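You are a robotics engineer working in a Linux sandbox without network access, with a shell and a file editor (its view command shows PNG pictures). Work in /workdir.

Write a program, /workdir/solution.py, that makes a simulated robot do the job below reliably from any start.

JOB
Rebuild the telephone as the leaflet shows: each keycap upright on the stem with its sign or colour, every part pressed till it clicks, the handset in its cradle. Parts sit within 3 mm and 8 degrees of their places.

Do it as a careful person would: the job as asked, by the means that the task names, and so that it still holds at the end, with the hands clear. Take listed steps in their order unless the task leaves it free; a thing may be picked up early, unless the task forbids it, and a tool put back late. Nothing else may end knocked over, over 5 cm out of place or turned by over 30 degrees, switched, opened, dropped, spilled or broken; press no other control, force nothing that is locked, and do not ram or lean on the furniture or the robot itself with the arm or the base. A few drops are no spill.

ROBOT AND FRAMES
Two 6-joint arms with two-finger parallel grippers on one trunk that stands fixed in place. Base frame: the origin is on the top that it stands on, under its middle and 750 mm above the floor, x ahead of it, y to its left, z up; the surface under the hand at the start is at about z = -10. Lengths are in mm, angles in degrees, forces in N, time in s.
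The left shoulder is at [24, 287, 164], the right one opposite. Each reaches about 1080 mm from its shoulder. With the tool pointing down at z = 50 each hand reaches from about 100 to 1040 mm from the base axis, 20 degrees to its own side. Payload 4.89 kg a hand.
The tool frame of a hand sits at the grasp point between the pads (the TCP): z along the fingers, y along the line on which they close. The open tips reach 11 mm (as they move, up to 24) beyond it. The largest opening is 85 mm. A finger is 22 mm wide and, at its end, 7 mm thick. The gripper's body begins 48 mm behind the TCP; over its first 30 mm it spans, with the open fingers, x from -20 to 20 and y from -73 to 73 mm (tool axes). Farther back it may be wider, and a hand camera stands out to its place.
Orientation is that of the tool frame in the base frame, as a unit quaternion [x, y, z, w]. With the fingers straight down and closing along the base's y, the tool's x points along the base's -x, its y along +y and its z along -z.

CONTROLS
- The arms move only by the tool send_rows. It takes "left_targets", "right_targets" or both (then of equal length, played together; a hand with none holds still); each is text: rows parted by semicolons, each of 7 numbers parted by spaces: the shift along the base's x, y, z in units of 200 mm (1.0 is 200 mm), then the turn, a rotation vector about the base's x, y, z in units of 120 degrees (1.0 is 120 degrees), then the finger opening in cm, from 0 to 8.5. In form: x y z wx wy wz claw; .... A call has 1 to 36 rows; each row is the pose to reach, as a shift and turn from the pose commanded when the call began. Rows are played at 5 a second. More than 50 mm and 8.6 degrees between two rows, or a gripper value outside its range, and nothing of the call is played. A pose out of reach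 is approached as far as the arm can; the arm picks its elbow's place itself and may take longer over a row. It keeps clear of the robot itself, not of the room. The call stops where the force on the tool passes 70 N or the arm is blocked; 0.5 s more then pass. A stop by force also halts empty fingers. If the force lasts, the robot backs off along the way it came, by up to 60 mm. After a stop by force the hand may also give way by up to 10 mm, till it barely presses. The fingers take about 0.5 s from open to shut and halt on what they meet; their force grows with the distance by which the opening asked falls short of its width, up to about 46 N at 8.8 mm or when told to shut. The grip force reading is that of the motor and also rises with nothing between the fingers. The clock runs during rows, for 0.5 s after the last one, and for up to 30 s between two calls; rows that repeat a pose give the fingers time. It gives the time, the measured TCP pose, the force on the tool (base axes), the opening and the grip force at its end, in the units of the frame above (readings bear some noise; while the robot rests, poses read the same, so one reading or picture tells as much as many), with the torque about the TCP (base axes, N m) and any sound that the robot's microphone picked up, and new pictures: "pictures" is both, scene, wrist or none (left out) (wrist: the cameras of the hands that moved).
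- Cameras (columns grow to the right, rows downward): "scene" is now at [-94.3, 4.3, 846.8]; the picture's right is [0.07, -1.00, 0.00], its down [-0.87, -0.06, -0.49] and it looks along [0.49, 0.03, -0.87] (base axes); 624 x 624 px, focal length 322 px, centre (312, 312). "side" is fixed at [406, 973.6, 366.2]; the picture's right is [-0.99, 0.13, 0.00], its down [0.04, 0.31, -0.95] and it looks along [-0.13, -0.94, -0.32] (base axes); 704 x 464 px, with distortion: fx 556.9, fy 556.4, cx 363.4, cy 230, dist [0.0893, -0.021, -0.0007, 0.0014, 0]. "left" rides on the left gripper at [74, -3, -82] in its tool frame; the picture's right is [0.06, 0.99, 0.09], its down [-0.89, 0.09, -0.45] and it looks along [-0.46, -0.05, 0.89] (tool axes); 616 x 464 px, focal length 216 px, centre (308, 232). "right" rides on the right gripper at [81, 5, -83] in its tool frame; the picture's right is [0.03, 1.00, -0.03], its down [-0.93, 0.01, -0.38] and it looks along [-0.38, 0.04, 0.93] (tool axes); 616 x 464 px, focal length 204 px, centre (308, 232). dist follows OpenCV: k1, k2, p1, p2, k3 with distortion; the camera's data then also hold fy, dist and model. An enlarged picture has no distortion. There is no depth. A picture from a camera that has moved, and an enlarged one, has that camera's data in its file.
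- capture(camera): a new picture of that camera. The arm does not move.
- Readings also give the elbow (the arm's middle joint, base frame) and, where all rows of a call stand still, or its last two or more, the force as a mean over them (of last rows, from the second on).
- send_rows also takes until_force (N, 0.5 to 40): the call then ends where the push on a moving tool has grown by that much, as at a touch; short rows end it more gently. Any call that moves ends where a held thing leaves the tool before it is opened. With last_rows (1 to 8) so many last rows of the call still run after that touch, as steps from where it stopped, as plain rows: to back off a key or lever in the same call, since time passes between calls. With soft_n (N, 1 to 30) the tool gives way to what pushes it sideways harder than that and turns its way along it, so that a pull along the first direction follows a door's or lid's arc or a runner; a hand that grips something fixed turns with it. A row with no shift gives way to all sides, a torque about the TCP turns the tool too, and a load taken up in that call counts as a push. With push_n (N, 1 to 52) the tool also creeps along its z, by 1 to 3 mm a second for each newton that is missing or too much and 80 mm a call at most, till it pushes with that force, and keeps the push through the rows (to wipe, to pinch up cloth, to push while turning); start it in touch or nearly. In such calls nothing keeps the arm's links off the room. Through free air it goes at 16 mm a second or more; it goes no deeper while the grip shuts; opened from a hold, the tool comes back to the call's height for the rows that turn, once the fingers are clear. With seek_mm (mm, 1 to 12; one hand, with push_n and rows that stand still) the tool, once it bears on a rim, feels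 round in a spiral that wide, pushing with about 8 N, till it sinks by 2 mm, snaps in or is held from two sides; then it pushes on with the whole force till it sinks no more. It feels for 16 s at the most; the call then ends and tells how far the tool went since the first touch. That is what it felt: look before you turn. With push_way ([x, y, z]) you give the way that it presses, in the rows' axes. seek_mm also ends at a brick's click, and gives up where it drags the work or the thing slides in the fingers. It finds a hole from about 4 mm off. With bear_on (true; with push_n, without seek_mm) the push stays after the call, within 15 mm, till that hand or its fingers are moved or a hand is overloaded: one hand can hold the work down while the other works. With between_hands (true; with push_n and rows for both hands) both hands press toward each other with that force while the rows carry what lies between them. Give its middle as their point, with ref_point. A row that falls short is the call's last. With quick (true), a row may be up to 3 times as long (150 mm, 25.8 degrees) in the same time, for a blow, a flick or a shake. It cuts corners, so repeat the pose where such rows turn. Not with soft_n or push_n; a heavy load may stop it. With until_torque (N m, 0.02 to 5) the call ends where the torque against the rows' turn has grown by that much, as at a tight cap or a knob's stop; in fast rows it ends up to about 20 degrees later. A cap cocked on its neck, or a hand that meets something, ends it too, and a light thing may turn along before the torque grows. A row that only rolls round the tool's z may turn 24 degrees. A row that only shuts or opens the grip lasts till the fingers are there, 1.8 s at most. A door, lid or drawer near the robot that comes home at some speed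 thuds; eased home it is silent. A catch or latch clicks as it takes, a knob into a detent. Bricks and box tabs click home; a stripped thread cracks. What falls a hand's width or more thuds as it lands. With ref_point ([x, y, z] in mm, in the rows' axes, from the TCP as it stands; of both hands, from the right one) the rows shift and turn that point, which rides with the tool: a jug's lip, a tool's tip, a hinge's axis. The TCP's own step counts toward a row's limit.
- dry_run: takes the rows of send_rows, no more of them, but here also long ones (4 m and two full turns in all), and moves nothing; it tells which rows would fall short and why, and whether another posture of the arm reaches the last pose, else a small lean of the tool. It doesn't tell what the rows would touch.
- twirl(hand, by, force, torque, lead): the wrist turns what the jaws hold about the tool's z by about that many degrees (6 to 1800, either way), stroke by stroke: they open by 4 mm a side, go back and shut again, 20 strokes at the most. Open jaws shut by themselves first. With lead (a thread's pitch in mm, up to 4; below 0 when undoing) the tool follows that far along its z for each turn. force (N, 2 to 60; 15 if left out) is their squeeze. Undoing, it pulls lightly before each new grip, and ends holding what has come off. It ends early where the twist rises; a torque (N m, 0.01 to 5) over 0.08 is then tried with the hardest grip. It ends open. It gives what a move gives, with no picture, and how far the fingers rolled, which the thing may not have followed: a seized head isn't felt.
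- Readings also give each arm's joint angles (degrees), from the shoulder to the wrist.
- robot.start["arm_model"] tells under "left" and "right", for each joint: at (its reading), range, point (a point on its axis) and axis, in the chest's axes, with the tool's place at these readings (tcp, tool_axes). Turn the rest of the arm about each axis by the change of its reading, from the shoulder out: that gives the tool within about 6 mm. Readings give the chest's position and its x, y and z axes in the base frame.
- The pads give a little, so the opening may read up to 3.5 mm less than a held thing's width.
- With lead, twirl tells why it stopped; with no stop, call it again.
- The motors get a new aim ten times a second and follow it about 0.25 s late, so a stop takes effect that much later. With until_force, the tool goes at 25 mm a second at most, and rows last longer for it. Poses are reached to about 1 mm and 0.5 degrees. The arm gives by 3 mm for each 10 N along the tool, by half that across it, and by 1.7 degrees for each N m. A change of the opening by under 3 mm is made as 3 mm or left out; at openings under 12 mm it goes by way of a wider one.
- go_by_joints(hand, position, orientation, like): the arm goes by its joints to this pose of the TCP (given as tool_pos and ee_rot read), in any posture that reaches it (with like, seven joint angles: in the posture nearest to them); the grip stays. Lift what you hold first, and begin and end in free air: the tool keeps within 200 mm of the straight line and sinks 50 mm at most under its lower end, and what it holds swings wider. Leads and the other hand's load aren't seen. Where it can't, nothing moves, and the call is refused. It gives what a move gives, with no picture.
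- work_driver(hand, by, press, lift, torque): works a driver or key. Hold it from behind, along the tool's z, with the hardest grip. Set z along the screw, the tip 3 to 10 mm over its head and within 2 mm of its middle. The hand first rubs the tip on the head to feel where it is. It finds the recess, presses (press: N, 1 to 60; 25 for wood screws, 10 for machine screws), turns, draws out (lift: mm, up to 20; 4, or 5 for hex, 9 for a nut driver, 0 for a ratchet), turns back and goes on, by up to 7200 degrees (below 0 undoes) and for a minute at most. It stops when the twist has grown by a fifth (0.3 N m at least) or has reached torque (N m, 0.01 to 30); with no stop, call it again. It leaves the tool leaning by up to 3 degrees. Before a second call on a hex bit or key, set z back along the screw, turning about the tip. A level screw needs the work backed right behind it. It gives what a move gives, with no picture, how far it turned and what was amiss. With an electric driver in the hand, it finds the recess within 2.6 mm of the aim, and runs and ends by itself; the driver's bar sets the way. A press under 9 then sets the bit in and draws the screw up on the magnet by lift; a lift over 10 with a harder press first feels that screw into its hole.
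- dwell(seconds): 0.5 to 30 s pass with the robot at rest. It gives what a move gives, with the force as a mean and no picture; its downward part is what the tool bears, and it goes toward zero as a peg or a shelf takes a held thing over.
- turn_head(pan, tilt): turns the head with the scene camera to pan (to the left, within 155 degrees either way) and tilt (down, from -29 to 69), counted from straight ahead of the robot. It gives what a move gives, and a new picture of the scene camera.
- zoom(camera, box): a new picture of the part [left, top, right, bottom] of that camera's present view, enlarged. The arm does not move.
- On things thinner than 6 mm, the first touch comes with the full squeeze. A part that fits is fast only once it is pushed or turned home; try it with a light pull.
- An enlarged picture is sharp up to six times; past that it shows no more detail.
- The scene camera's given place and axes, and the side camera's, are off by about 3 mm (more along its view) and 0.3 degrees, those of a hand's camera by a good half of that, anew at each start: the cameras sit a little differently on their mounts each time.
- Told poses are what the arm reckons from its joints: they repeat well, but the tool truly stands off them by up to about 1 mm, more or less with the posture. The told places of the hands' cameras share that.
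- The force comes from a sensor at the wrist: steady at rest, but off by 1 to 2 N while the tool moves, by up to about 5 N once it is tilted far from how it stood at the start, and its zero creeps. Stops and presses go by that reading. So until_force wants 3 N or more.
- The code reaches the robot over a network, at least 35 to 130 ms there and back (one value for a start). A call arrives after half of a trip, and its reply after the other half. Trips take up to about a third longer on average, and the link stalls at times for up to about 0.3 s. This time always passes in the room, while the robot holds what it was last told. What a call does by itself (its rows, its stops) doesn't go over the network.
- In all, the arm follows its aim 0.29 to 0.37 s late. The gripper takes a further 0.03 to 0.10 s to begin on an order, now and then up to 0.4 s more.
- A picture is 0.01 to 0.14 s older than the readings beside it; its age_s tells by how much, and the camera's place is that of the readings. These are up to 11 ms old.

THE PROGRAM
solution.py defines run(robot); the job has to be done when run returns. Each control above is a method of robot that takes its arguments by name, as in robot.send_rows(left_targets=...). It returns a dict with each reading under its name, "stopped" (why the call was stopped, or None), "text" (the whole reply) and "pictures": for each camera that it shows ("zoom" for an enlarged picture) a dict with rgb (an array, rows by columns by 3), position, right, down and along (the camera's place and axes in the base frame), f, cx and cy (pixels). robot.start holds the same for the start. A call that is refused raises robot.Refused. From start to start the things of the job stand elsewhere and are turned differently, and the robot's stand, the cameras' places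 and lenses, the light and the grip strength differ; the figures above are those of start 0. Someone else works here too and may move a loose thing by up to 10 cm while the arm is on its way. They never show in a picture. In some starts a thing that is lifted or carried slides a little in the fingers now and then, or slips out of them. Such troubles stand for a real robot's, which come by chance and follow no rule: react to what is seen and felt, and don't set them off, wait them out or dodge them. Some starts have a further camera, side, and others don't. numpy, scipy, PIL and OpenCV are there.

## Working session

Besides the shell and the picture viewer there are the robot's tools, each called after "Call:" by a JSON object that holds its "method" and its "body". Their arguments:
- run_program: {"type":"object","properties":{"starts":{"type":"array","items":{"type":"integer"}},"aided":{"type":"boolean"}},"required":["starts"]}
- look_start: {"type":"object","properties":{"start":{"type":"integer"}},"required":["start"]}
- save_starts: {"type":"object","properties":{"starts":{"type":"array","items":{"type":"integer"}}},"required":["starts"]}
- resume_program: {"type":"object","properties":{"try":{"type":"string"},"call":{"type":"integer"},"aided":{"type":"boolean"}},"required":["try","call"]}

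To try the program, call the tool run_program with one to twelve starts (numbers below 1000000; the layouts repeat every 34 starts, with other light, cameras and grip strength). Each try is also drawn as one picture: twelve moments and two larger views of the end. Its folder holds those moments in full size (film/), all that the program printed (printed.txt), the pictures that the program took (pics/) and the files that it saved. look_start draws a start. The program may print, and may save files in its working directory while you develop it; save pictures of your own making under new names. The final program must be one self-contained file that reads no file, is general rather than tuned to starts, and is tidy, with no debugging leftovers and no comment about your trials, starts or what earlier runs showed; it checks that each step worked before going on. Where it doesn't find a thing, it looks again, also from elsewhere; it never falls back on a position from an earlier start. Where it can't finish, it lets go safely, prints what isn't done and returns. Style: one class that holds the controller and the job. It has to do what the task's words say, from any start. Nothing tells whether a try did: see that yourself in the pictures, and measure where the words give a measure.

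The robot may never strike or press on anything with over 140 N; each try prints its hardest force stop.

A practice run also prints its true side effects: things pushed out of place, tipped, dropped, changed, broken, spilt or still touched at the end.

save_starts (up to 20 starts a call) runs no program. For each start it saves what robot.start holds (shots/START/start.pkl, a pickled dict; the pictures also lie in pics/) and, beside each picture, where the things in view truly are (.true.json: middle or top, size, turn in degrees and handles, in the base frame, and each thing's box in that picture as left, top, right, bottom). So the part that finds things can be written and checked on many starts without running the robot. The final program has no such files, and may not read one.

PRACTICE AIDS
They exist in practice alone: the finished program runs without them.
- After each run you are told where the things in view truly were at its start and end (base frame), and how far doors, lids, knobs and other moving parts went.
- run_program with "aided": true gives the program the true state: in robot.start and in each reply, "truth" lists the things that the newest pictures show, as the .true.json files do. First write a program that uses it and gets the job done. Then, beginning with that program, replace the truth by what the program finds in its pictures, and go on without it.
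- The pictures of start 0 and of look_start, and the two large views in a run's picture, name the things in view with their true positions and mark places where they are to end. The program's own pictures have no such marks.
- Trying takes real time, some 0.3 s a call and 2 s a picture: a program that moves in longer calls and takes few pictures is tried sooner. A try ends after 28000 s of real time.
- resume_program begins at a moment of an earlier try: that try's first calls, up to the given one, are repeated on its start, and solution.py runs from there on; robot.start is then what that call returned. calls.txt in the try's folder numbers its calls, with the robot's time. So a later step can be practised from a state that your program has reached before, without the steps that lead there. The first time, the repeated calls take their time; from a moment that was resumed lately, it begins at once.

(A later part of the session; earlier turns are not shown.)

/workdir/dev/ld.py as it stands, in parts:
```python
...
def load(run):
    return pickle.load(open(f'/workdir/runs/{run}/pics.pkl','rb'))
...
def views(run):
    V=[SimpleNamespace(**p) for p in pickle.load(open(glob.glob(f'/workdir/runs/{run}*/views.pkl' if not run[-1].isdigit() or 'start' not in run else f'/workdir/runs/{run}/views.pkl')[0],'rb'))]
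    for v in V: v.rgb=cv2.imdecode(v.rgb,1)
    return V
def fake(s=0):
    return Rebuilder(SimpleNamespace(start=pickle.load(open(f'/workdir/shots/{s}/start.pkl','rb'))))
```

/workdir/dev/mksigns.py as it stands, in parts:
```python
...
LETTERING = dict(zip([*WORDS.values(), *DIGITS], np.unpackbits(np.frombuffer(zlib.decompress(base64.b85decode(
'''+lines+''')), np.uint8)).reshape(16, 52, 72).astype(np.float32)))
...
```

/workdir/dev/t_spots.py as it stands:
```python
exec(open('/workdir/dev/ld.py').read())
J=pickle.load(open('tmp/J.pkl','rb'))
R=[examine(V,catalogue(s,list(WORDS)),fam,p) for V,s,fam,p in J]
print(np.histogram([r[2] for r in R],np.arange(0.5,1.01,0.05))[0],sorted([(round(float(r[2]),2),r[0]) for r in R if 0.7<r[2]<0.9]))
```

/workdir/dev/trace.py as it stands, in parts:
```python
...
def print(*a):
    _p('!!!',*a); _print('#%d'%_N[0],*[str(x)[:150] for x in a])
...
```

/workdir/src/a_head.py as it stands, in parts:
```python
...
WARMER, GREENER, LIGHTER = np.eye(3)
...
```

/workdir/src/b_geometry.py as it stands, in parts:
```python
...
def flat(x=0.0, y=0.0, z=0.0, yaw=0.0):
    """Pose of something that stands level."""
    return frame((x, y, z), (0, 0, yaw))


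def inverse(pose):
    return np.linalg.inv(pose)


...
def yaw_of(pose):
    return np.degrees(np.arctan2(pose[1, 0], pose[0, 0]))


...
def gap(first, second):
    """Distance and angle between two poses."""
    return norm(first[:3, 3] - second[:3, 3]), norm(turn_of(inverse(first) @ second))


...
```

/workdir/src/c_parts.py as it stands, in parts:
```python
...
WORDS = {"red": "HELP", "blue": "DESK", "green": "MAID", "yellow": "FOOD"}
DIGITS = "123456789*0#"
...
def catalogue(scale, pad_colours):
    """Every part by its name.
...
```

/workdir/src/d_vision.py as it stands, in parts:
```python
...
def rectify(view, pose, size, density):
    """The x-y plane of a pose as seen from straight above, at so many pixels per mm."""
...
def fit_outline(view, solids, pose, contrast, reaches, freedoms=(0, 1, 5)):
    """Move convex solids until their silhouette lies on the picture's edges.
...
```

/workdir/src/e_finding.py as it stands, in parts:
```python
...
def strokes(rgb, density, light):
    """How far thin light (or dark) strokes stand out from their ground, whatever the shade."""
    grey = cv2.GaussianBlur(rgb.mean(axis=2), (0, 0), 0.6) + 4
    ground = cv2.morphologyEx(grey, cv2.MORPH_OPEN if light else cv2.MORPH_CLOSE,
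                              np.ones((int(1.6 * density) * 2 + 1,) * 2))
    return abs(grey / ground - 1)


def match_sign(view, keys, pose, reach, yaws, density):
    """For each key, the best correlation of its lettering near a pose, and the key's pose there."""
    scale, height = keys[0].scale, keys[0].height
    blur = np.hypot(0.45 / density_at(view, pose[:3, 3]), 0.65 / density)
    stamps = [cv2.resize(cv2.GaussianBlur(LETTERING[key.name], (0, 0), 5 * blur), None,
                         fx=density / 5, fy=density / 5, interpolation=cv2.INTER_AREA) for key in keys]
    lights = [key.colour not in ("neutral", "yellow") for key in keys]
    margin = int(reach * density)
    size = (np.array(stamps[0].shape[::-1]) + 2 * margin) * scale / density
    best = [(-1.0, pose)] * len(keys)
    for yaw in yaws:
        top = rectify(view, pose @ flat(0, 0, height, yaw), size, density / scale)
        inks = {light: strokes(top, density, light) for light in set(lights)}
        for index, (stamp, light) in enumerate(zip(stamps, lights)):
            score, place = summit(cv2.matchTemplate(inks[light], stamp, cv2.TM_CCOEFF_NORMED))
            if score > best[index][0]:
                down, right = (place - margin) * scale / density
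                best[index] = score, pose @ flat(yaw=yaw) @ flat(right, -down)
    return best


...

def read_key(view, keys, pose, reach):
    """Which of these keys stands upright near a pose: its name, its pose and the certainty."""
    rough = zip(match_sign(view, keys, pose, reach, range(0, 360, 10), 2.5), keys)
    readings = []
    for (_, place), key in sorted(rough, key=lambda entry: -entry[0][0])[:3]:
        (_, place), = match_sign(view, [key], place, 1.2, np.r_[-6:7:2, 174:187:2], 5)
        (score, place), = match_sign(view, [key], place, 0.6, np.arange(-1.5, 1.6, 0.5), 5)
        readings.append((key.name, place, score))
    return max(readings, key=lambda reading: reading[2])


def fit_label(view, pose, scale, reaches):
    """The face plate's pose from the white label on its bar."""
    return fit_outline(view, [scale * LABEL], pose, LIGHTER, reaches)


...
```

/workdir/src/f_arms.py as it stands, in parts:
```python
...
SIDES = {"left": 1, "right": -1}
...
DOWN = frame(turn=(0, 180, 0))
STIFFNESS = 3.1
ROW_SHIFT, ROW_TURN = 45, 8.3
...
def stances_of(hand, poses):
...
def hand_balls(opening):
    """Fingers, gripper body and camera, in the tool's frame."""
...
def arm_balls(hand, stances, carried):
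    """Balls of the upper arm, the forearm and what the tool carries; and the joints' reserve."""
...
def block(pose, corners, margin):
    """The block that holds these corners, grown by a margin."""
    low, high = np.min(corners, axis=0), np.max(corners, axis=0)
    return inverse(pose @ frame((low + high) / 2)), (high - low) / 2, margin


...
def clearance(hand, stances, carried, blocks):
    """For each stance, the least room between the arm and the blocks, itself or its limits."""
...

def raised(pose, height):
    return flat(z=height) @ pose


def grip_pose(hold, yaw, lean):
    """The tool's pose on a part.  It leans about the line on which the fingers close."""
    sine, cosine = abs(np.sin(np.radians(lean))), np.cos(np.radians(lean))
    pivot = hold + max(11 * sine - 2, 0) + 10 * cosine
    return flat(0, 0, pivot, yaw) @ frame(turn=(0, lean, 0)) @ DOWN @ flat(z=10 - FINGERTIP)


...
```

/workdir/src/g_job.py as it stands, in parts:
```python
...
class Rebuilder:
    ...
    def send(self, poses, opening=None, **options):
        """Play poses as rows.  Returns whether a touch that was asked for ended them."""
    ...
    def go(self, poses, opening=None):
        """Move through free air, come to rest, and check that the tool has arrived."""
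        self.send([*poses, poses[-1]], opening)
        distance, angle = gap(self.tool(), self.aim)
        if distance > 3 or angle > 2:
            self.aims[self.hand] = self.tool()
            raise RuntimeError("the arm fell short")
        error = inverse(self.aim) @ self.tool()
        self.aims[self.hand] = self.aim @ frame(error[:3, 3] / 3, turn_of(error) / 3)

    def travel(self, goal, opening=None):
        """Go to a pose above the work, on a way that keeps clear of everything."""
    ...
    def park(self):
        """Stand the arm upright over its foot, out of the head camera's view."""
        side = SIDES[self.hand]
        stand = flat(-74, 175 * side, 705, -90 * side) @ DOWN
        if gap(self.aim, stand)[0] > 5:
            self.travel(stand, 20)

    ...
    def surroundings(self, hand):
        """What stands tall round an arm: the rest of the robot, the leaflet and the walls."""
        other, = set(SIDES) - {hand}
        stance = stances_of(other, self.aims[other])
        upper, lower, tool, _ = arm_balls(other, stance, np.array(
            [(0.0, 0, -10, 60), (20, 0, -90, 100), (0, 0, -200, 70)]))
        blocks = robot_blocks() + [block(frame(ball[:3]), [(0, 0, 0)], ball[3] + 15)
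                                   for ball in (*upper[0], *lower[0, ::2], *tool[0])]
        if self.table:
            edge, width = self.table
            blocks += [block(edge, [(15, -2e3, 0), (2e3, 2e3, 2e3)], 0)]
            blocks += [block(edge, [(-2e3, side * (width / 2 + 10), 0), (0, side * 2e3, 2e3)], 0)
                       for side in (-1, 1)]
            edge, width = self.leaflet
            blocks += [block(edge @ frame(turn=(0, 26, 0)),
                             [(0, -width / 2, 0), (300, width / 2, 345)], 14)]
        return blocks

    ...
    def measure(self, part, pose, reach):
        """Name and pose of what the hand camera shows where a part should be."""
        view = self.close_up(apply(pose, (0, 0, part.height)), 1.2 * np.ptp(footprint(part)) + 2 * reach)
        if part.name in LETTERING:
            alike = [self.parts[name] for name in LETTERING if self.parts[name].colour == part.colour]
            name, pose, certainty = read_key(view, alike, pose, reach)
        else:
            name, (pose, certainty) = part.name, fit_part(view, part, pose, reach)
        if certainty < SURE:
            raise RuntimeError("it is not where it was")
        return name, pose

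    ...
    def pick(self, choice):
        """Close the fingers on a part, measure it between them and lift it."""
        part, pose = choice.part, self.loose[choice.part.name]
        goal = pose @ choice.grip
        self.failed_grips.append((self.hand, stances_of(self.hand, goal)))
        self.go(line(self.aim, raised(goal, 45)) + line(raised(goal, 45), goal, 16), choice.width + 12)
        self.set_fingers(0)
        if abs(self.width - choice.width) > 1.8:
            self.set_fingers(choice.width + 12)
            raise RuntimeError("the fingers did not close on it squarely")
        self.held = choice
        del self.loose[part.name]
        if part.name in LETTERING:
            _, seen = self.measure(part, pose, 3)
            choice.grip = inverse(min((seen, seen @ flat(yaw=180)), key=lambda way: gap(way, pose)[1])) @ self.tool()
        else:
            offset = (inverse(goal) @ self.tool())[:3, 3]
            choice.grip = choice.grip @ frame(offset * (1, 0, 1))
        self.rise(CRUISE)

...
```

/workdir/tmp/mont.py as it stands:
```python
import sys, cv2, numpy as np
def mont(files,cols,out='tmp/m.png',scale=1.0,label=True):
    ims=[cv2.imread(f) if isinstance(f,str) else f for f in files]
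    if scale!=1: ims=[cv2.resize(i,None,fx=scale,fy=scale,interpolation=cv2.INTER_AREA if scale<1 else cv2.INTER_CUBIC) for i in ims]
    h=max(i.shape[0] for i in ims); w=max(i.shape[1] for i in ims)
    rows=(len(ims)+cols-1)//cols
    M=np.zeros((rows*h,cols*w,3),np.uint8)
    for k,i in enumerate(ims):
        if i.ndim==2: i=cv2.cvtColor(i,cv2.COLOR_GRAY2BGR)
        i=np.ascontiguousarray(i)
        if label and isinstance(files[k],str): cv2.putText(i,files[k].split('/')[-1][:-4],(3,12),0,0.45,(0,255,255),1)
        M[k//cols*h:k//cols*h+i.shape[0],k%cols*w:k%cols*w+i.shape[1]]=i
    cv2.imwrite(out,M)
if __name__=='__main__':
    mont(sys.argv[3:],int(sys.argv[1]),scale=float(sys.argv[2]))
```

```bash
cd /workdir && L=runs/010_start12/log.txt; grep -n -B9 -A3 '!!!' $L | cut -c1-150 | sed 's/  */ /g'; echo; awk '/> mount 5/,/> mount [^5]/' $L | cut -c1-150| sed 's/  */ /g'; grep -c press_from_above $L; grep -A4 track_phone $L | grep fit_outline | awk '{print $2,$3,$NF}' | tr '\n' ';'
```

```text
59- #48 t=58.4 r n=17 [138.1, 141.4, 92.0] F [-0.2, 0.2, 0.3] w 26.5 
60- pic 9 #49
61- read_key MAID (140.5 141.4 -0.2|-135.5) 0.894
62- < approach right w 14.2 lean -0 cost 3.8 direct True
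63- > pick
64- #50 t=60.3 r n=5 [140.9, 141.4, 28.2] F [-0.5, 0.8, 0.5] w 26.5 
65- #51 t=61.6 r n=2 [140.9, 141.5, 28.4] F [-0.6, 1.2, 0.9] w 14.3 
66- pic 10 #52
67- read_key MAID (140.1 141.6 -0.2|-135.0) 0.796
68:!!! MAID: it is not where it was
69- > recover
70- #53 t=63.0 r n=3 [140.5, 141.2, 92.6] F [-0.2, 1.1, -0.2] w 14.3 
71- > set_down
--
342- pic 48 #200
343- read_key * (434.1 117.5 -0.2|117.5) 0.935
344- #201 t=266.7 r n=3 [431.8, 117.5, 92.6] F [-0.4, 0.4, -0.5] w 18.4 
345- < pick held (-0.8 1.9 28.9|-16.6)
346- > insert
347- #202 t=271.4 r n=20 [233.2, -145.7, 92.6] F [-0.2, 1.1, 0.0] w 18.4 
348- > check_hold
349- pic 49 #203
350- read_key * (233.0 -145.7 63.7|-15.8) 0.974
351:!!! *: it has slid in the fingers
352- > recover
353- > set_down
354- #204 t=273.1 r n=3 [171.5, -151.2, 92.5] F [0.6, 0.5, -0.2] w 18.4 
--
398- pic 56 #229
399- read_key 9 (414.5 -451.8 -0.2|120.8) 0.977
400- #230 t=307.2 r n=3 [414.1, -451.5, 92.4] F [0.7, 1.1, -0.2] w 18.1 
401- < pick held (-0.2 -0.1 28.2|-89.9)
402- > insert
403- #231 t=311.9 r n=20 [259.5, -207.6, 91.6] F [0.1, 0.8, 0.8] w 18.1 
404- > check_hold
405- pic 57 #232
406- read_key 9 (260.3 -207.0 63.4|-88.8) 0.980
407:!!! 9: it has slid in the fingers
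408- > recover
409- #233 t=313.0 r n=1 [259.6, -206.5, 92.6] F [-0.2, 1.0, 0.1] w 18.1 
410- > set_down
--
549- < approach right w 14.2 lean 45 cost 91.3 direct False
550- > pick
551- #310 t=415.3 r n=5 [47.7, -278.7, 27.4] F [-0.5, 1.5, 0.7] w 26.5 
552- #311 t=416.6 r n=2 [47.9, -278.6, 26.3] F [-0.1, 1.8, 0.8] w 14.0 
553- pic 77 #312
554- read_key # (54.5 -285.2 -0.2|138.5) 0.967
555- #313 t=418.1 r n=3 [47.8, -278.7, 91.4] F [0.2, 2.1, -0.1] w 14.0 
556- < pick held (-12.3 0.6 25.3|179.9)
557- > set_down
558:!!! #: there is no free way
559- > recover
560- #314 t=432.4 r n=1 [47.8, -278.6, 92.0] F [0.1, 2.0, -0.1] w 14.0 
561- > set_down

 > mount 5
 > approach 5
 #165 t=215.0 r n=8 [279.5, 61.1, 91.8] F [-0.6, 0.5, 0.6] w 30.0 
 pic 39 #166
 read_key 5 (282.1 60.8 -0.2|131.5) 0.992
 < approach right w 18.2 lean -0 cost 11.2 direct True
 > pick
 #167 t=217.0 r n=5 [282.1, 60.5, 28.1] F [0.1, 0.1, 0.6] w 30.0 
 #168 t=218.3 r n=2 [282.1, 60.6, 28.3] F [0.2, 0.3, 1.0] w 18.4 
 pic 40 #169
 read_key 5 (281.8 61.0 -0.2|131.5) 0.988
 #170 t=219.9 r n=3 [281.6, 60.3, 92.1] F [-0.1, 0.4, -0.5] w 18.4 
 < pick held (-0.1 0.4 28.5|90.1)
 > insert
 #171 t=224.2 r n=18 [283.5, -174.7, 91.9] F [0.4, 0.9, 0.4] w 18.4 
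 > check_hold
 pic 41 #172
 read_key 5 (283.5 -175.2 63.4|-87.9) 0.981
 > track_phone
 pic 42 #173
 fit_outline (309.7 -175.1 32.1|-88.7) d(0.8 -0.0 0.0|0.1) 0.93
 #174 t=226.2 r n=5 [284.3, -175.2, 62.8] F [0.1, 0.3, 0.5] w 18.4 
 > press 30
 #175 t=227.7 r n=4 [284.8, -174.7, 61.8] F [-3.8, -2.7, 24.0] w 18.4 
 #176 t=228.6 r n=1 [284.8, -175.2, 60.7] F [-5.2, -3.9, 27.5] w 18.4 snap 
 #177 t=229.5 r n=1 [284.7, -175.3, 60.7] F [3.1, 0.6, -0.1] w 18.4 
 #178 t=230.8 r n=2 [283.5, -175.1, 60.8] F [-0.4, 0.8, 0.0] w 21.9 
 #179 t=231.8 r n=2 [284.0, -175.4, 92.5] F [-0.3, 0.8, -0.7] w 21.9 
 > mount 6
1
(310.7 -176.6 0.88;(309.8 -176.8 0.76;(309.6 -176.9 0.88;(309.8 -176.2 0.90;(309.9 -174.4 0.70;(310.0 -174.2 0.81;(310.1 -174.3 0.83;(309.7 -174.3 0.89;(309.7 -175.1 0.93;(309.7 -174.9 0.79;(310.9 -173.7 0.62;(310.1 -173.8 0.68;(310.0 -174.0 0.65;(310.0 -174.0 0.67;(309.7 -173.8 0.85;
```

```bash
cd /workdir && python - <<'EOF'
s=open('src/e_finding.py').read()
a=s.index('def read_key'); b=s.index('def fit_label')
s=s[:a]+'''def blotchiness(view, key, pose):
    """How far the ground round a key's lettering is from one evenly lit face."""
    top = rectify(view, raised(pose, key.height), (14.4 * key.scale, 10.4 * key.scale), 2.5 / key.scale)
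    ink, ground = strokes(top, 2.5, key.colour not in ("neutral", "yellow"))
    slopes = np.column_stack([np.ones(ground.size), *np.indices(ground.shape).reshape(2, -1)])
    lightness = np.log(ground).ravel()
    return np.std(lightness - slopes @ np.linalg.lstsq(slopes, lightness)[0]) + max(0.3 - ink.max(), 0)


def read_key(view, keys, pose, reach, yaws=range(0, 360, 10)):
    """Which of these keys stands upright near a pose: its name, its pose and the certainty."""
    rough = sorted(zip(keys, match_sign(view, keys, pose, reach, yaws, 2.5)),
                   key=lambda match: -match[1][0])
    readings = []
    for key, (_, rough_pose) in rough[:3]:
        middle = (np.array(ndimage.center_of_mass(LETTERING[key.name])) - (25.5, 35.5)) * key.scale / 5
        pivot = flat(middle[1], -middle[0])
        for turn in range(0, np.ptp(yaws), 72 if key.name == "*" else 180):
            place = rough_pose @ pivot @ flat(yaw=turn) @ inverse(pivot)
            (_, place), = match_sign(view, [key], place, 1.2, range(-6, 7, 2), 5)
            (score, place), = match_sign(view, [key], place, 0.6, np.arange(-1, 1.1, 0.5), 5)
            readings.append((key.name, place, score - 2 * max(blotchiness(view, key, place) - 0.04, 0)))
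    return max(readings, key=lambda reading: reading[2])


'''+s[b:]
s=s.replace('return abs(grey / ground - 1)','return abs(grey / ground - 1), ground').replace('strokes(top, density, light) for','strokes(top, density, light)[0] for')
s=s.replace('stand out from their ground, whatever the shade.','stand out whatever the shade, and the ground behind them.')
open('src/e_finding.py','w').write(s)
s=open('src/g_job.py').read()
s=s.replace('''        side = SIDES[self.hand]
        stand = flat(-74, 175 * side, 705, -90 * side) @ DOWN
        if gap(self.aim, stand)[0] > 5:
            self.travel(stand, 20)''','''        if gap(self.aim, PARKED[self.hand])[0] > 5:
            self.travel(PARKED[self.hand], 20)''')
s=s.replace('stances_of(other, self.aims[other])','stances_of(other, PARKED[other] if self.table else self.aims[other])')
s=s.replace('self.send([*poses, poses[-1]], opening)','self.send([*poses, poses[-1], poses[-1]], opening)')
s=s.replace('''            name, pose, certainty = read_key(view, alike, pose, reach)''','''            name, pose, certainty = (read_key(view, [part], pose, reach, (-8, 0, 8)) if self.held
                                     else read_key(view, alike, pose, reach))''')
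s=s.replace('inverse(min((seen, seen @ flat(yaw=180)), key=lambda way: gap(way, pose)[1]))','inverse(seen)')
open('src/g_job.py','w').write(s)
s=open('src/f_arms.py').read()
s=s.replace('STIFFNESS = 3.1','PARKED = {hand: flat(-74, 175 * side, 705, -90 * side) @ DOWN for hand, side in SIDES.items()}\nSTIFFNESS = 2.9')
s=s.replace('''def raised(pose, height):
    return flat(z=height) @ pose


''','')
open('src/f_arms.py','w').write(s)
s=open('src/b_geometry.py').read()
s=s.replace('def inverse','''def raised(pose, height):
    return flat(z=height) @ pose


def inverse''')
open('src/b_geometry.py','w').write(s)
EOF
python dev/t_spots.py
cat > tmp/a.py <<'EOF'
exec(open('/workdir/dev/ld.py').read())
V=views('010'); P=catalogue(V[9].scale,list(WORDS)); s=V[9].scale
n,p,sc=read_key(V[9],[P['MAID']],flat(140,141,-0.2,-135),5)
q,sh=fit_outline(V[9],P['MAID'].solids,p,GREENER,(2,1,.5)); print(p[:3,3],q[:3,3],yaw_of(q))
S=pickle.load(open('tmp/signs2.pkl','rb'))
S['MAID']=[rectify(V[9],q@flat(0,0,13*s),(20*s,16*s),10/s)]; pickle.dump(S,open('tmp/signs2.pkl','wb'))
for k in (47,):
    n,p,sc=read_key(V[k],[P[d] for d in DIGITS],flat(432,118,-0.2),8); print(n,p[:3,3],yaw_of(p),sc)
b=fake(12); b.hand='right'; b.aims.update(PARKED); b.level=0
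g=grip_pose(4.5,180,45); A=flat(54.5,-285.2,64,138.5)@g
for g in (grip_pose(4.5,0,45),grip_pose(4.5,180,45)): print((flat(54.5,-285.2,64,138.5)@g)[:3,3],stances_of('right',flat(54.5,-285.2,64,138.5)@g))
st=stances_of('right',A)
B=b.surroundings('right')+[block(flat(), [(-2e3,) * 3, (2e3, 2e3, 52)], 0)]
for d in np.r_[np.zeros((1,6)),np.eye(6)*10,-np.eye(6)*10]: print(d,clearance('right',st+d,hand_balls(14),B),arm_balls('right',st+d,hand_balls(14))[3])
EOF
python tmp/a.py; python dev/mksigns.py
```

```text
[ 11   7  13  11   9   9   4   8  14 155] [(0.7, '1'), (0.71, '7'), (0.71, '7'), (0.71, 'hook cap'), (0.73, 'hook cap'), (0.73, 'hook cap'), (0.73, 'knob'), (0.74, 'MAID'), (0.74, 'hook cap'), (0.76, 'DESK'), (0.76, 'DESK'), (0.77, 'HELP'), (0.77, 'hook cap'), (0.78, 'DESK'), (0.78, 'DESK'), (0.78, 'MAID'), (0.78, 'hook cap'), (0.79, 'HELP'), (0.82, 'MAID'), (0.82, 'MAID'), (0.84, 'DESK'), (0.84, 'hook cap'), (0.87, 'hook cap'), (0.88, 'HELP'), (0.88, 'MAID'), (0.88, 'MAID'), (0.88, 'hook cap'), (0.88, 'knob'), (0.89, 'hook cap'), (0.9, 'DESK')]
[140.46 141.35  -0.2 ] [140.19 140.96  -0.2 ] -135.16745530857847
* [431.82 117.97  -0.2 ] -169.5 0.9868407528581753
[  47.3  -278.83   90.97] [[ 91.53 258.24  90.97  34.31 -31.12  37.14]]
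[  61.7  -291.57   90.97] [[-82.97   1.    90.97  36.85 -27.92  32.  ]]
[0. 0. 0. 0. 0. 0.] [-77.59] [36.71]
[10.  0.  0.  0.  0.  0.] [-91.16] [36.71]
[ 0. 10.  0.  0.  0.  0.] [-73.15] [32.47]
[ 0.  0. 10.  0.  0.  0.] [-75.33] [45.71]
[ 0.  0.  0. 10.  0.  0.] [-74.95] [20.96]
[ 0.  0.  0.  0. 10.  0.] [-83.25] [48.56]
[ 0.  0.  0.  0.  0. 10.] [-77.59] [36.71]
[-10.  -0.  -0.  -0.  -0.  -0.] [-62.59] [36.71]
[ -0. -10.  -0.  -0.  -0.  -0.] [-81.68] [41.4]
[ -0.  -0. -10.  -0.  -0.  -0.] [-79.95] [27.82]
[ -0.  -0.  -0. -10.  -0.  -0.] [-80.21] [45.27]
[ -0.  -0.  -0.  -0. -10.  -0.] [-81.98] [20.51]
[ -0.  -0.  -0.  -0.  -0. -10.] [-77.59] [36.71]
1454
```

```bash
cd /workdir && sed -i 's/int(1.6 \* density) \* 2 + 1/int(2.4 * density) * 2 + 1/' src/e_finding.py && python dev/t_spots.py
cat > tmp/a.py <<'EOF'
exec(open('/workdir/dev/ld.py').read())
b=fake(12); b.hand='right'; b.aims.update(PARKED); b.level=0
A=flat(54.5,-285.2,64,138.5)@grip_pose(4.5,0,45)
st=stances_of('right',A)
B=b.surroundings('right')+[block(flat(), [(-2e3,) * 3, (2e3, 2e3, 52)], 0)]
print(clearance('right',st,hand_balls(14),B))
S=np.tile(st,(12,1)); S[:,0]=np.linspace(91,20,12)
for r in (-30,0,50,100): print(clearance('right',S+(0,r,0,0,0,0),hand_balls(14),B))
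EOF
python tmp/a.py
```

```text
[  9   7  10  13   7   2   1   4  10 178] [(0.71, '7'), (0.71, '7'), (0.71, 'hook cap'), (0.73, '1'), (0.73, 'hook cap'), (0.73, 'hook cap'), (0.74, 'hook cap'), (0.77, 'hook cap'), (0.78, 'hook cap'), (0.84, 'hook cap'), (0.87, 'hook cap'), (0.88, 'hook cap'), (0.88, 'knob'), (0.89, 'hook cap')]
[15.62]
[15.62 15.62 15.62 15.62 15.62 15.62 15.62 15.62 15.62 15.62 15.62 15.62]
[15.62 15.62 15.62 15.62 15.62 15.62 15.62 15.62 15.62 15.62 15.62 15.62]
[15.62 11.02  2.26 14.54 15.62 15.62 15.62 15.62 15.62 15.62 15.62 15.62]
[ -8.32 -38.7  -35.66  -0.16  15.62  15.62  15.62  15.62  15.62  15.62  15.62  15.62]
```

```bash
cd /workdir && ls && wc src/* && cat build.sh && cat dev/trace.py && cat dev/ld.py
```

```text
build.sh
dev
pics
runs
shots
solution.py
src
start0
tmp
   22   117   714 src/a_head.py
   80   291  2371 src/b_geometry.py
   63   472  3305 src/c_parts.py
   21    43  1818 src/cz_signs.py
  113   670  5785 src/d_vision.py
  249  1692 13581 src/e_finding.py
  179  1183  8656 src/f_arms.py
  509  2637 25075 src/g_job.py
 1236  7105 61305 total
#!/bin/bash
# build.sh [extra dev files]  -> solution.py
cd /workdir; cat src/*.py "$@" > solution.py; python -c "import ast;ast.parse(open('solution.py').read())"

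# ======== development tracing
import time as _time, pickle as _pickle, traceback as _tb
np.set_printoptions(suppress=True, precision=2, linewidth=200)
_LOG=[]; _T0=_time.time(); _PICS=[]; _N=[0]; _TRUTH={}
def _p(*a):
    _LOG.append(' '.join(str(x) for x in a))
def _f(p): return '(%.1f %.1f %.1f|%.1f)'%(*p[:3,3],yaw_of(p))
def _wrapf(name,show):
    f=globals()[name]
    def g(*a,**k):
        r=f(*a,**k)
        t=show(a,r)
        if t: _p('     ',name,t)
        return r
    globals()[name]=g
_wrapf('read_key',lambda a,r: a[0].rgb.shape[1]<700 and '%s %s %.3f'%(r[0],_f(r[1]),r[2]))
_wrapf('fit_outline',lambda a,r: a[0].rgb.shape[1]<700 and '%s d%s %.2f'%(_f(r[0]),_f(inverse(a[2])@r[0]),r[1]))
_wrapf('calibrate',lambda a,r: '%s %s phone %s s %.4f level %.2f'%(r[0][:3,3],turn_of(r[0]),_f(r[1]),r[2],r[1][2,3]-32*r[2]))
_wrapf('route',lambda a,r: len(r)>2 and 'via %d'%(len(r)-2))
class _Robot:
    def __init__(s,r): s._r=r; s.start=r.start; s.Refused=r.Refused
    def __getattr__(s,n):
        f=getattr(s._r,n)
        def g(**k):
            _N[0]+=1; r=f(**k)
            for t in r.get('truth') or []: _TRUTH[t['name'].split()[0]]=t
            if n=='send_rows':
                h='left' if 'left_targets' in k else 'right'
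                _p('      #%d t=%.1f %s n=%d'%(_N[0],r['t'],h[0],k[h+'_targets'].count(';')+1),r[h+'_tool_pos'],'F',r[h+'_wrist_force'],'w',r[h+'_gripper_width'],r.get('heard') or '',r['stopped'] or '',{q:v for q,v in r.items() if q not in s.start and q not in('truth','heard') and 'allow' not in q and 'mean' not in q} or '')
            return r
        return g
def _wrapm(name,show=lambda s,a,r:''):
    f=getattr(Rebuilder,name)
    def g(s,*a,**k):
        _p('  >',name,*[getattr(x,'name',x) for x in a if isinstance(x,(str,int,float)) or hasattr(x,'name')]); s._in=name
        r=f(s,*a,**k)
        t=show(s,a,r)
        if t: _p('  <',name,t)
        return r
    setattr(Rebuilder,name,g)
for _n in 'mount insert recover set_down calibrate_camera search press_from_above park check_hold track_phone press right'.split():
    if hasattr(Rebuilder,_n): _wrapm(_n)
_wrapm('survey',lambda s,a,r:'phone %s s %.3f missing %s %s'%(_f(s.phone),s.scale,[n for n in s.parts if n not in s.loose and n not in s.seated],{n:_f(p) for n,p in s.loose.items()}))
_wrapm('approach',lambda s,a,r:'%s w %.1f lean %.0f cost %.1f direct %s'%(r.hand,r.width,np.degrees(np.arcsin(r.grip[2,0])),r.cost,r.seat is not None))
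_wrapm('pick',lambda s,a,r:'held %s'%_f(inverse(s.held.grip)))
_pic=Rebuilder.picture
def _picture(s,c,b):
    v=_pic(s,c,b)
    if c!='scene':
        _PICS.append(dict(n=_N[0],tag=getattr(s,'_in',''),hand=c,rgb=v.rgb,lens=v.lens,pose=v.pose,tool=s.tool(),phone=s.phone,scale=s.scale,level=s.level,held=s.held and (s.held.part.name,s.held.grip),seated=list(s.seated),truth=dict(_TRUTH)))
        _p('      pic %d #%d'%(len(_PICS)-1,_N[0]))
    return v
Rebuilder.picture=_picture
_print=print
def print(*a):
    _p('!!!',*a); _print('#%d'%_N[0],*[str(x)[:150] for x in a])
def _main(b): b.rebuild()
def run(robot):
    b=Rebuilder(_Robot(robot))
    try: _main(b)
    except Exception: _print(_tb.format_exc()[-900:])
    open('log.txt','w').write('\n'.join(_LOG)+'\n')
    for p in _PICS: p['rgb']=cv2.imencode('.png',p['rgb'])[1]
    _pickle.dump(_PICS,open('views.pkl','wb'))
    _print('seated %d t=%.0f real=%.0f cpu=%.0f'%(len(b.seated),b.reading['t'],_time.time()-_T0,_time.process_time()))
import glob,pickle,sys,time
sys.path.insert(0,'/workdir/tmp')
from mont import mont
exec(''.join(open(f).read() for f in sorted(glob.glob('/workdir/src/*.py'))))
def load(run):
    return pickle.load(open(f'/workdir/runs/{run}/pics.pkl','rb'))
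def bgr(a): return np.ascontiguousarray(np.clip(a,0,255).astype(np.uint8)[...,::-1])
RUNS=['006_start0','006_start10']+['008_start%d'%k for k in (1,2,3,4,6,8,11,12,16,18)]
def canvas(run):
    import os
    f=f'/workdir/tmp/canvas_{run}.pkl'
    if os.path.exists(f):
        d=pickle.load(open(f,'rb')); return d
    P=load(run); full=[p for p in P if p['tag']=='full'][0]
    C=cv2.resize(full['rgb'],None,fx=6,fy=6,interpolation=cv2.INTER_CUBIC)
    for p in P:
        if p['tag']=='tile':
            A=np.float32([[1,0,full['cx']*6-p['cx']],[0,1,full['cy']*6-p['cy']]]).round()
            cv2.warpAffine(p['rgb'],A,C.shape[1::-1],dst=C,borderMode=cv2.BORDER_TRANSPARENT)
    d=dict(full,rgb=C,f=full['f']*6,cx=full['cx']*6,cy=full['cy']*6)
    return d
def shrink(d,k):
    return dict(d,rgb=cv2.resize(d['rgb'],None,fx=1/k,fy=1/k,interpolation=cv2.INTER_AREA),f=d['f']/k,cx=d['cx']/k,cy=d['cy']/k)
def truth(run):
    import json
    s=int(run.split('start')[1])%34
    T={}
    for f in glob.glob(f'/workdir/shots/{s}/pics/*.true.json'):
        j=json.load(open(f))
        for t in (j if isinstance(j,list) else j['things']): T[t['name'].split()[0]]=t
    return T
COL=dict(table=(90,110,140),neutral=(255,255,255),warm=(255,100,0),blue=(0,0,255),green=(0,200,0),dark=(40,40,40),other=(0,160,160))
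def paint(ch): return np.ascontiguousarray(np.rot90(bgr(sum(ch.masks[c][...,None]*np.array(COL[c]) for c in COL))))
def draw(v,solids,pose,im=None,gain=1,col=(0,255,255)):
    im=bgr(v.rgb*gain) if im is None else im
    pts,_=outline(v,solids,pose,4)
    for u in project(v,apply(pose,pts)).round().astype(int):
        if 0<=u[0]<im.shape[1] and 0<=u[1]<im.shape[0]: im[u[1],u[0]]=col
    return im
def v0(p):
    v=view_of(p); v.pose=v.pose@frame([-1.489,1.499,-0.169],[-0.103,-0.014,-0.136]); return v
np.set_printoptions(suppress=True,precision=2,linewidth=200)
def views(run):
    V=[SimpleNamespace(**p) for p in pickle.load(open(glob.glob(f'/workdir/runs/{run}*/views.pkl' if not run[-1].isdigit() or 'start' not in run else f'/workdir/runs/{run}/views.pkl')[0],'rb'))]
    for v in V: v.rgb=cv2.imdecode(v.rgb,1)
    return V
def fake(s=0):
    return Rebuilder(SimpleNamespace(start=pickle.load(open(f'/workdir/shots/{s}/start.pkl','rb'))))
```

```bash
cd /workdir && cat src/a_head.py src/b_geometry.py src/c_parts.py src/d_vision.py
```

```text
"""Rebuild the bedside telephone in the order of its leaflet.

The head camera maps the table.  One arm works at a time while the other stands upright out of
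the way.  Each hand camera is calibrated on the telephone's circuit board, and then measures every
part before the grip, in the fingers and on its seat.  Lengths are in mm, angles in degrees, and a
pose is a 4 x 4 matrix in the base frame.
"""
import base64
import itertools
import zlib
from types import SimpleNamespace

import cv2
import numpy as np
from scipy import ndimage
from scipy.optimize import least_squares
from scipy.sparse.csgraph import dijkstra
from scipy.spatial.transform import Rotation

WARMER, GREENER, LIGHTER = np.eye(3)
SURE = 0.8


# ---------------------------------------------------------------------------------- poses

def frame(position=(0, 0, 0), turn=(0, 0, 0)):
    """Pose from a position and a rotation vector."""
    pose = np.eye(4)
    pose[:3, :3] = cv2.Rodrigues(np.radians(np.array(turn, float)))[0]
    pose[:3, 3] = position
    return pose


def flat(x=0.0, y=0.0, z=0.0, yaw=0.0):
    """Pose of something that stands level."""
    return frame((x, y, z), (0, 0, yaw))


def raised(pose, height):
    return flat(z=height) @ pose


def inverse(pose):
    return np.linalg.inv(pose)


def apply(pose, points):
    return np.asarray(points, float) @ pose[:3, :3].T + pose[:3, 3]


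def turn_of(pose):
    return Rotation.from_matrix(pose[..., :3, :3]).as_rotvec(degrees=True)


def yaw_of(pose):
    return np.degrees(np.arctan2(pose[1, 0], pose[0, 0]))


def wrap(angle):
    return (angle + 180) % 360 - 180


def norm(vectors):
    return np.linalg.norm(vectors, axis=-1)


def gap(first, second):
    """Distance and angle between two poses."""
    return norm(first[:3, 3] - second[:3, 3]), norm(turn_of(inverse(first) @ second))


def nudge(pose, freedoms, amounts):
    """Move a pose along (0, 1, 2) and about (3, 4, 5) its own axes."""
    step = np.zeros(6)
    step[list(freedoms)] = amounts
    return pose @ frame(step[:3], step[3:])


def rectangle(width, depth, z, x=0.0, y=0.0):
    return np.array([(x + i * width / 2, y + j * depth / 2, z)
                     for i, j in ((-1, -1), (1, -1), (1, 1), (-1, 1))])


def circle(radius, z, count=24):
    angles = np.arange(count) * 2 * np.pi / count
    return np.column_stack([radius * np.cos(angles), radius * np.sin(angles), np.full(count, z)])


def cap(width, depth):
    """Corners of a keycap: a block with a bevelled top."""
    return np.vstack([rectangle(width, depth, 0), rectangle(width, depth, 9.5),
                      rectangle(width - 2.4, depth - 2.4, 13)])


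def rounded(width, depth, bottom, top, radius, y=0.0):
    """Points on a block with rounded edges."""
    ball = np.vstack([circle(radius * np.cos(a), radius * np.sin(a), 12)
                      for a in np.radians(np.arange(-80, 81, 20))])
    core = np.vstack([rectangle(width - 2 * radius, depth - 2 * radius, z, 0, y)
                      for z in (bottom + radius, top - radius)])
    return (core[:, None] + ball).reshape(-1, 3)


# ---------------------------------------------------------------------------------- the telephone
# Nominal shapes; the common scale is measured at the start.  The telephone's frame lies on its
# deck at the stem of key 2, with x along a row of keys and y toward the coloured row.  A part's
# frame lies under its middle and is turned like the telephone's when the part is seated.

DECK_HEIGHT = 32
STEM_HEIGHT = 6
BODY = np.vstack([rectangle(210, 215, z, -37, 2) for z in (-DECK_HEIGHT, 0)])
RIMS = [np.vstack([rectangle(56, 56, z, -109, y) for z in (0, 8)]) for y in (-70, 74)]
BOARD = rectangle(120.4, 171.9, 0, 0, -8.25)
LABEL = rectangle(66.8, 10.5, 15, -0.2, 0.2)
PADS = [(x, 60, 0) for x in (-42, -14, 14, 42)]
WORDS = {"red": "HELP", "blue": "DESK", "green": "MAID", "yellow": "FOOD"}
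DIGITS = "123456789*0#"
STEPS = [list(WORDS.values()), list(DIGITS[:6]), list(DIGITS[6:]), ["face plate"],
         ["knob", "hook cap"], ["handset"]]

# Warmth and greenness of the pads, counted from the table's own.
HUES = {"red": (1.15, -0.4), "blue": (-0.75, 0), "green": (0.13, 0.5), "yellow": (1.55, 0.45),
        "neutral": (0.3, 0)}
FAMILIES = {"red": "warm", "yellow": "warm", "orange": "warm", "blue": "blue", "green": "green",
            "neutral": "neutral"}


def catalogue(scale, pad_colours):
    """Every part by its name.

    grips: (yaw of the hand on the part, width between the fingers, reluctance to use it)
    hold: height of the fingertips on the part;  turns: yaws at which it fits its seat
    """
    parts = {}

    def add(name, colour, solids, seat, grips, hold=4.5, turns=(0,)):
        parts[name] = SimpleNamespace(
            name=name, colour=colour, scale=scale, solids=[scale * solid for solid in solids],
            height=scale * np.vstack(solids)[:, 2].max(), hold=scale * hold,
            seats=[flat(scale * seat[0], scale * seat[1], 0, turn) for turn in turns],
            grips=[(yaw + half, scale * width, reluctance)
                   for yaw, width, reluctance in grips for half in (0, 180)])

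    for colour, pad in zip(pad_colours, PADS):
        add(WORDS[colour], colour, [cap(18, 14)], pad, [(0, 14, 0), (90, 18, 20)])
    for index, sign in enumerate(DIGITS):
        add(sign, "neutral", [cap(18, 14)], (32 * (index % 3 - 1), -25.5 * (index // 3)),
            [(90, 18, 0), (0, 14, 20)])
    sheet = np.vstack([rectangle(119.6, 170.3, z, 0, -38.5) for z in (0, 3)])
    add("face plate", "dark", [sheet, rounded(80, 16, 0, 15, 2)], (0, 30), [(0, 16, 0)], hold=6)
    add("knob", "orange", [np.vstack([circle(9, 0), circle(9, 12), circle(5, 14)])], (0, 92),
        [(yaw, 18, 0) for yaw in range(0, 180, 30)], turns=range(0, 360, 45))
    add("hook cap", "neutral", [cap(16, 26)], (-109, 2), [(90, 16, 0), (0, 26, 4)], turns=(0, 180))
    add("handset", "dark", [rounded(44, 44, 0, 29, 8, y) for y in (-72, 72)]
        + [rounded(30.5, 154, 18, 34, 2.5)], (-109, 2), [(90, 30, 0)], hold=17, turns=(0, 180))
    return parts


def footprint(part):
    """Points all over the ground that a part covers."""
    corners = np.vstack(part.solids)
    xs, ys = (np.linspace(low, high, int((high - low) / 20) + 2)
              for low, high in zip(corners.min(axis=0)[:2], corners.max(axis=0)))
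    return np.array([(x, y, 0) for x in xs for y in ys])


# ---------------------------------------------------------------------------------- pictures

def view_of(picture):
    """A picture with its camera matrix and the camera's pose."""
    pose = frame(picture["position"])
    axes = np.column_stack([picture["right"], picture["down"], picture["along"]])
    pose[:3, :3] = Rotation.from_matrix(axes).as_matrix()
    lens = np.array([[picture["f"], 0, picture["cx"] - 0.5],
                     [0, picture["f"], picture["cy"] - 0.5], [0, 0, 1]])
    return SimpleNamespace(rgb=np.asarray(picture["rgb"], np.uint8), lens=lens, pose=pose)


def project(view, points):
    rays = apply(inverse(view.pose), points) @ view.lens.T
    return rays[..., :2] / np.maximum(rays[..., 2:], 1.0)


def onto_level(view, pixels, z):
    """Where the rays through these pixels meet the level z."""
    pixels = np.atleast_2d(pixels)
    rays = np.column_stack([pixels, np.ones(len(pixels))]) @ (
        view.pose[:3, :3] @ inverse(view.lens)).T
    return view.pose[:3, 3] + rays * (z - view.pose[2, 3]) / np.minimum(rays[:, 2:], -1e-3)


def rectify(view, pose, size, density):
    """The x-y plane of a pose as seen from straight above, at so many pixels per mm."""
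    width, height = (int(round(side * density)) for side in size)
    plane = np.array([[1, 0, -(width - 1) / 2], [0, -1, (height - 1) / 2], [0, 0, 0],
                      [0, 0, density]]) / density
    warp = view.lens @ (inverse(view.pose) @ pose)[:3] @ plane
    return np.float32(cv2.warpPerspective(view.rgb, warp, (width, height),
                                          flags=cv2.INTER_LINEAR | cv2.WARP_INVERSE_MAP))


def density_at(view, point):
    """Pixels per mm at a point."""
    return view.lens[0, 0] / max(apply(inverse(view.pose), point)[2], 1.0)


def tones(rgb):
    """Warmth, greenness and lightness on a log scale; shade changes only the last."""
    logs = np.log(np.asarray(rgb, np.float32) + 4)
    return logs @ np.float32([[1, -0.5, 1 / 3], [0, 1, 1 / 3], [-1, -0.5, 1 / 3]])


def outline(view, solids, pose, spacing):
    """Points (in the solids' own frame) on their joint silhouette, and its outward normals."""
    flats = [project(view, apply(pose, solid)).astype(np.float32) for solid in solids]
    hulls = [cv2.convexHull(pixels, returnPoints=False)[:, 0] for pixels in flats]
    points, normals = [], []
    for own, (solid, pixels, hull) in enumerate(zip(solids, flats, hulls)):
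        others = [flats[k][hulls[k]] for k in range(len(solids)) if k != own]
        for first, second in zip(hull, np.roll(hull, -1)):
            side = pixels[second] - pixels[first]
            count = min(int(round(norm(side) / spacing)), 80)
            for share in (np.arange(count) + 0.5) / max(count, 1):
                pixel = (pixels[first] + share * side).tolist()
                if all(cv2.pointPolygonTest(other, pixel, True) < -3 for other in others):
                    points.append(solid[first] + share * (solid[second] - solid[first]))
                    normals.append(np.array([side[1], -side[0]]) / norm(side))
    return np.reshape(points, (-1, 3)), np.reshape(normals, (-1, 2))


def find_edges(view, solids, pose, contrast, reach):
    """Search across a silhouette for the steepest outward fall of the tone 'contrast'."""
    points, normals = outline(view, solids, pose, 6)
    pixels = project(view, apply(pose, points))
    inside = ((pixels > 6) & (pixels < np.array(view.rgb.shape[1::-1]) - 7)).all(axis=1)
    points, normals, pixels = points[inside], normals[inside], pixels[inside]
    if not len(points):
        return SimpleNamespace(points=points, normals=normals, pixels=pixels, sought=0)
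    half = max(reach * density_at(view, pose[:3, 3]), 2.0) + 4
    steps = np.arange(-half, half + 0.1, 0.5)
    across = pixels[:, None] + normals[:, None] * steps[:, None]
    along = (normals[:, ::-1] * (1, -1))[:, None]
    strips = [cv2.remap(view.rgb, np.float32(across + along * k), None, cv2.INTER_LINEAR,
                        borderMode=cv2.BORDER_REPLICATE) for k in range(-2, 3)]
    profile = tones(np.mean(strips, axis=0)) @ contrast
    fall = -ndimage.gaussian_filter1d(profile, 2.4, axis=1, order=1)[:, 8:-8]
    best = fall.argmax(axis=1)
    rows, peak = np.arange(len(best)), np.clip(best, 1, fall.shape[1] - 2)
    before, top, after = (fall[rows, peak + k] for k in (-1, 0, 1))
    offset = steps[peak + 8] + 0.25 * (before - after) / np.minimum(before - 2 * top + after, -1e-9)
    found = (best == peak) & (top > 0.008)
    return SimpleNamespace(points=points[found], normals=normals[found], sought=len(points),
                           pixels=(pixels + normals * offset[:, None])[found])


def edge_misses(view, edges, pose, scale=1.0):
    """How far, in pixels, the found edges lie from the model's."""
    return ((project(view, apply(pose, edges.points * scale)) - edges.pixels)
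            * edges.normals).sum(axis=1)


def fit_outline(view, solids, pose, contrast, reaches, freedoms=(0, 1, 5)):
    """Move convex solids until their silhouette lies on the picture's edges.

    Returns the pose and the share of the silhouette that agrees with the picture.
    """
    for reach in reaches:
        edges = find_edges(view, solids, pose, contrast, reach)
        if len(edges.points) < 8:
            return pose, 0.0
        slack = max(0.4, 0.2 * reach * density_at(view, pose[:3, 3]))
        amounts = least_squares(
            lambda x: np.append(edge_misses(view, edges, nudge(pose, freedoms, x)), 0.02 * x),
            np.zeros(len(freedoms)), loss="cauchy", f_scale=slack, max_nfev=15).x
        pose = nudge(pose, freedoms, amounts)
    close = abs(edge_misses(view, edges, pose)) < max(1.0, 0.3 * density_at(view, pose[:3, 3]))
    return pose, close.sum() / edges.sought
```

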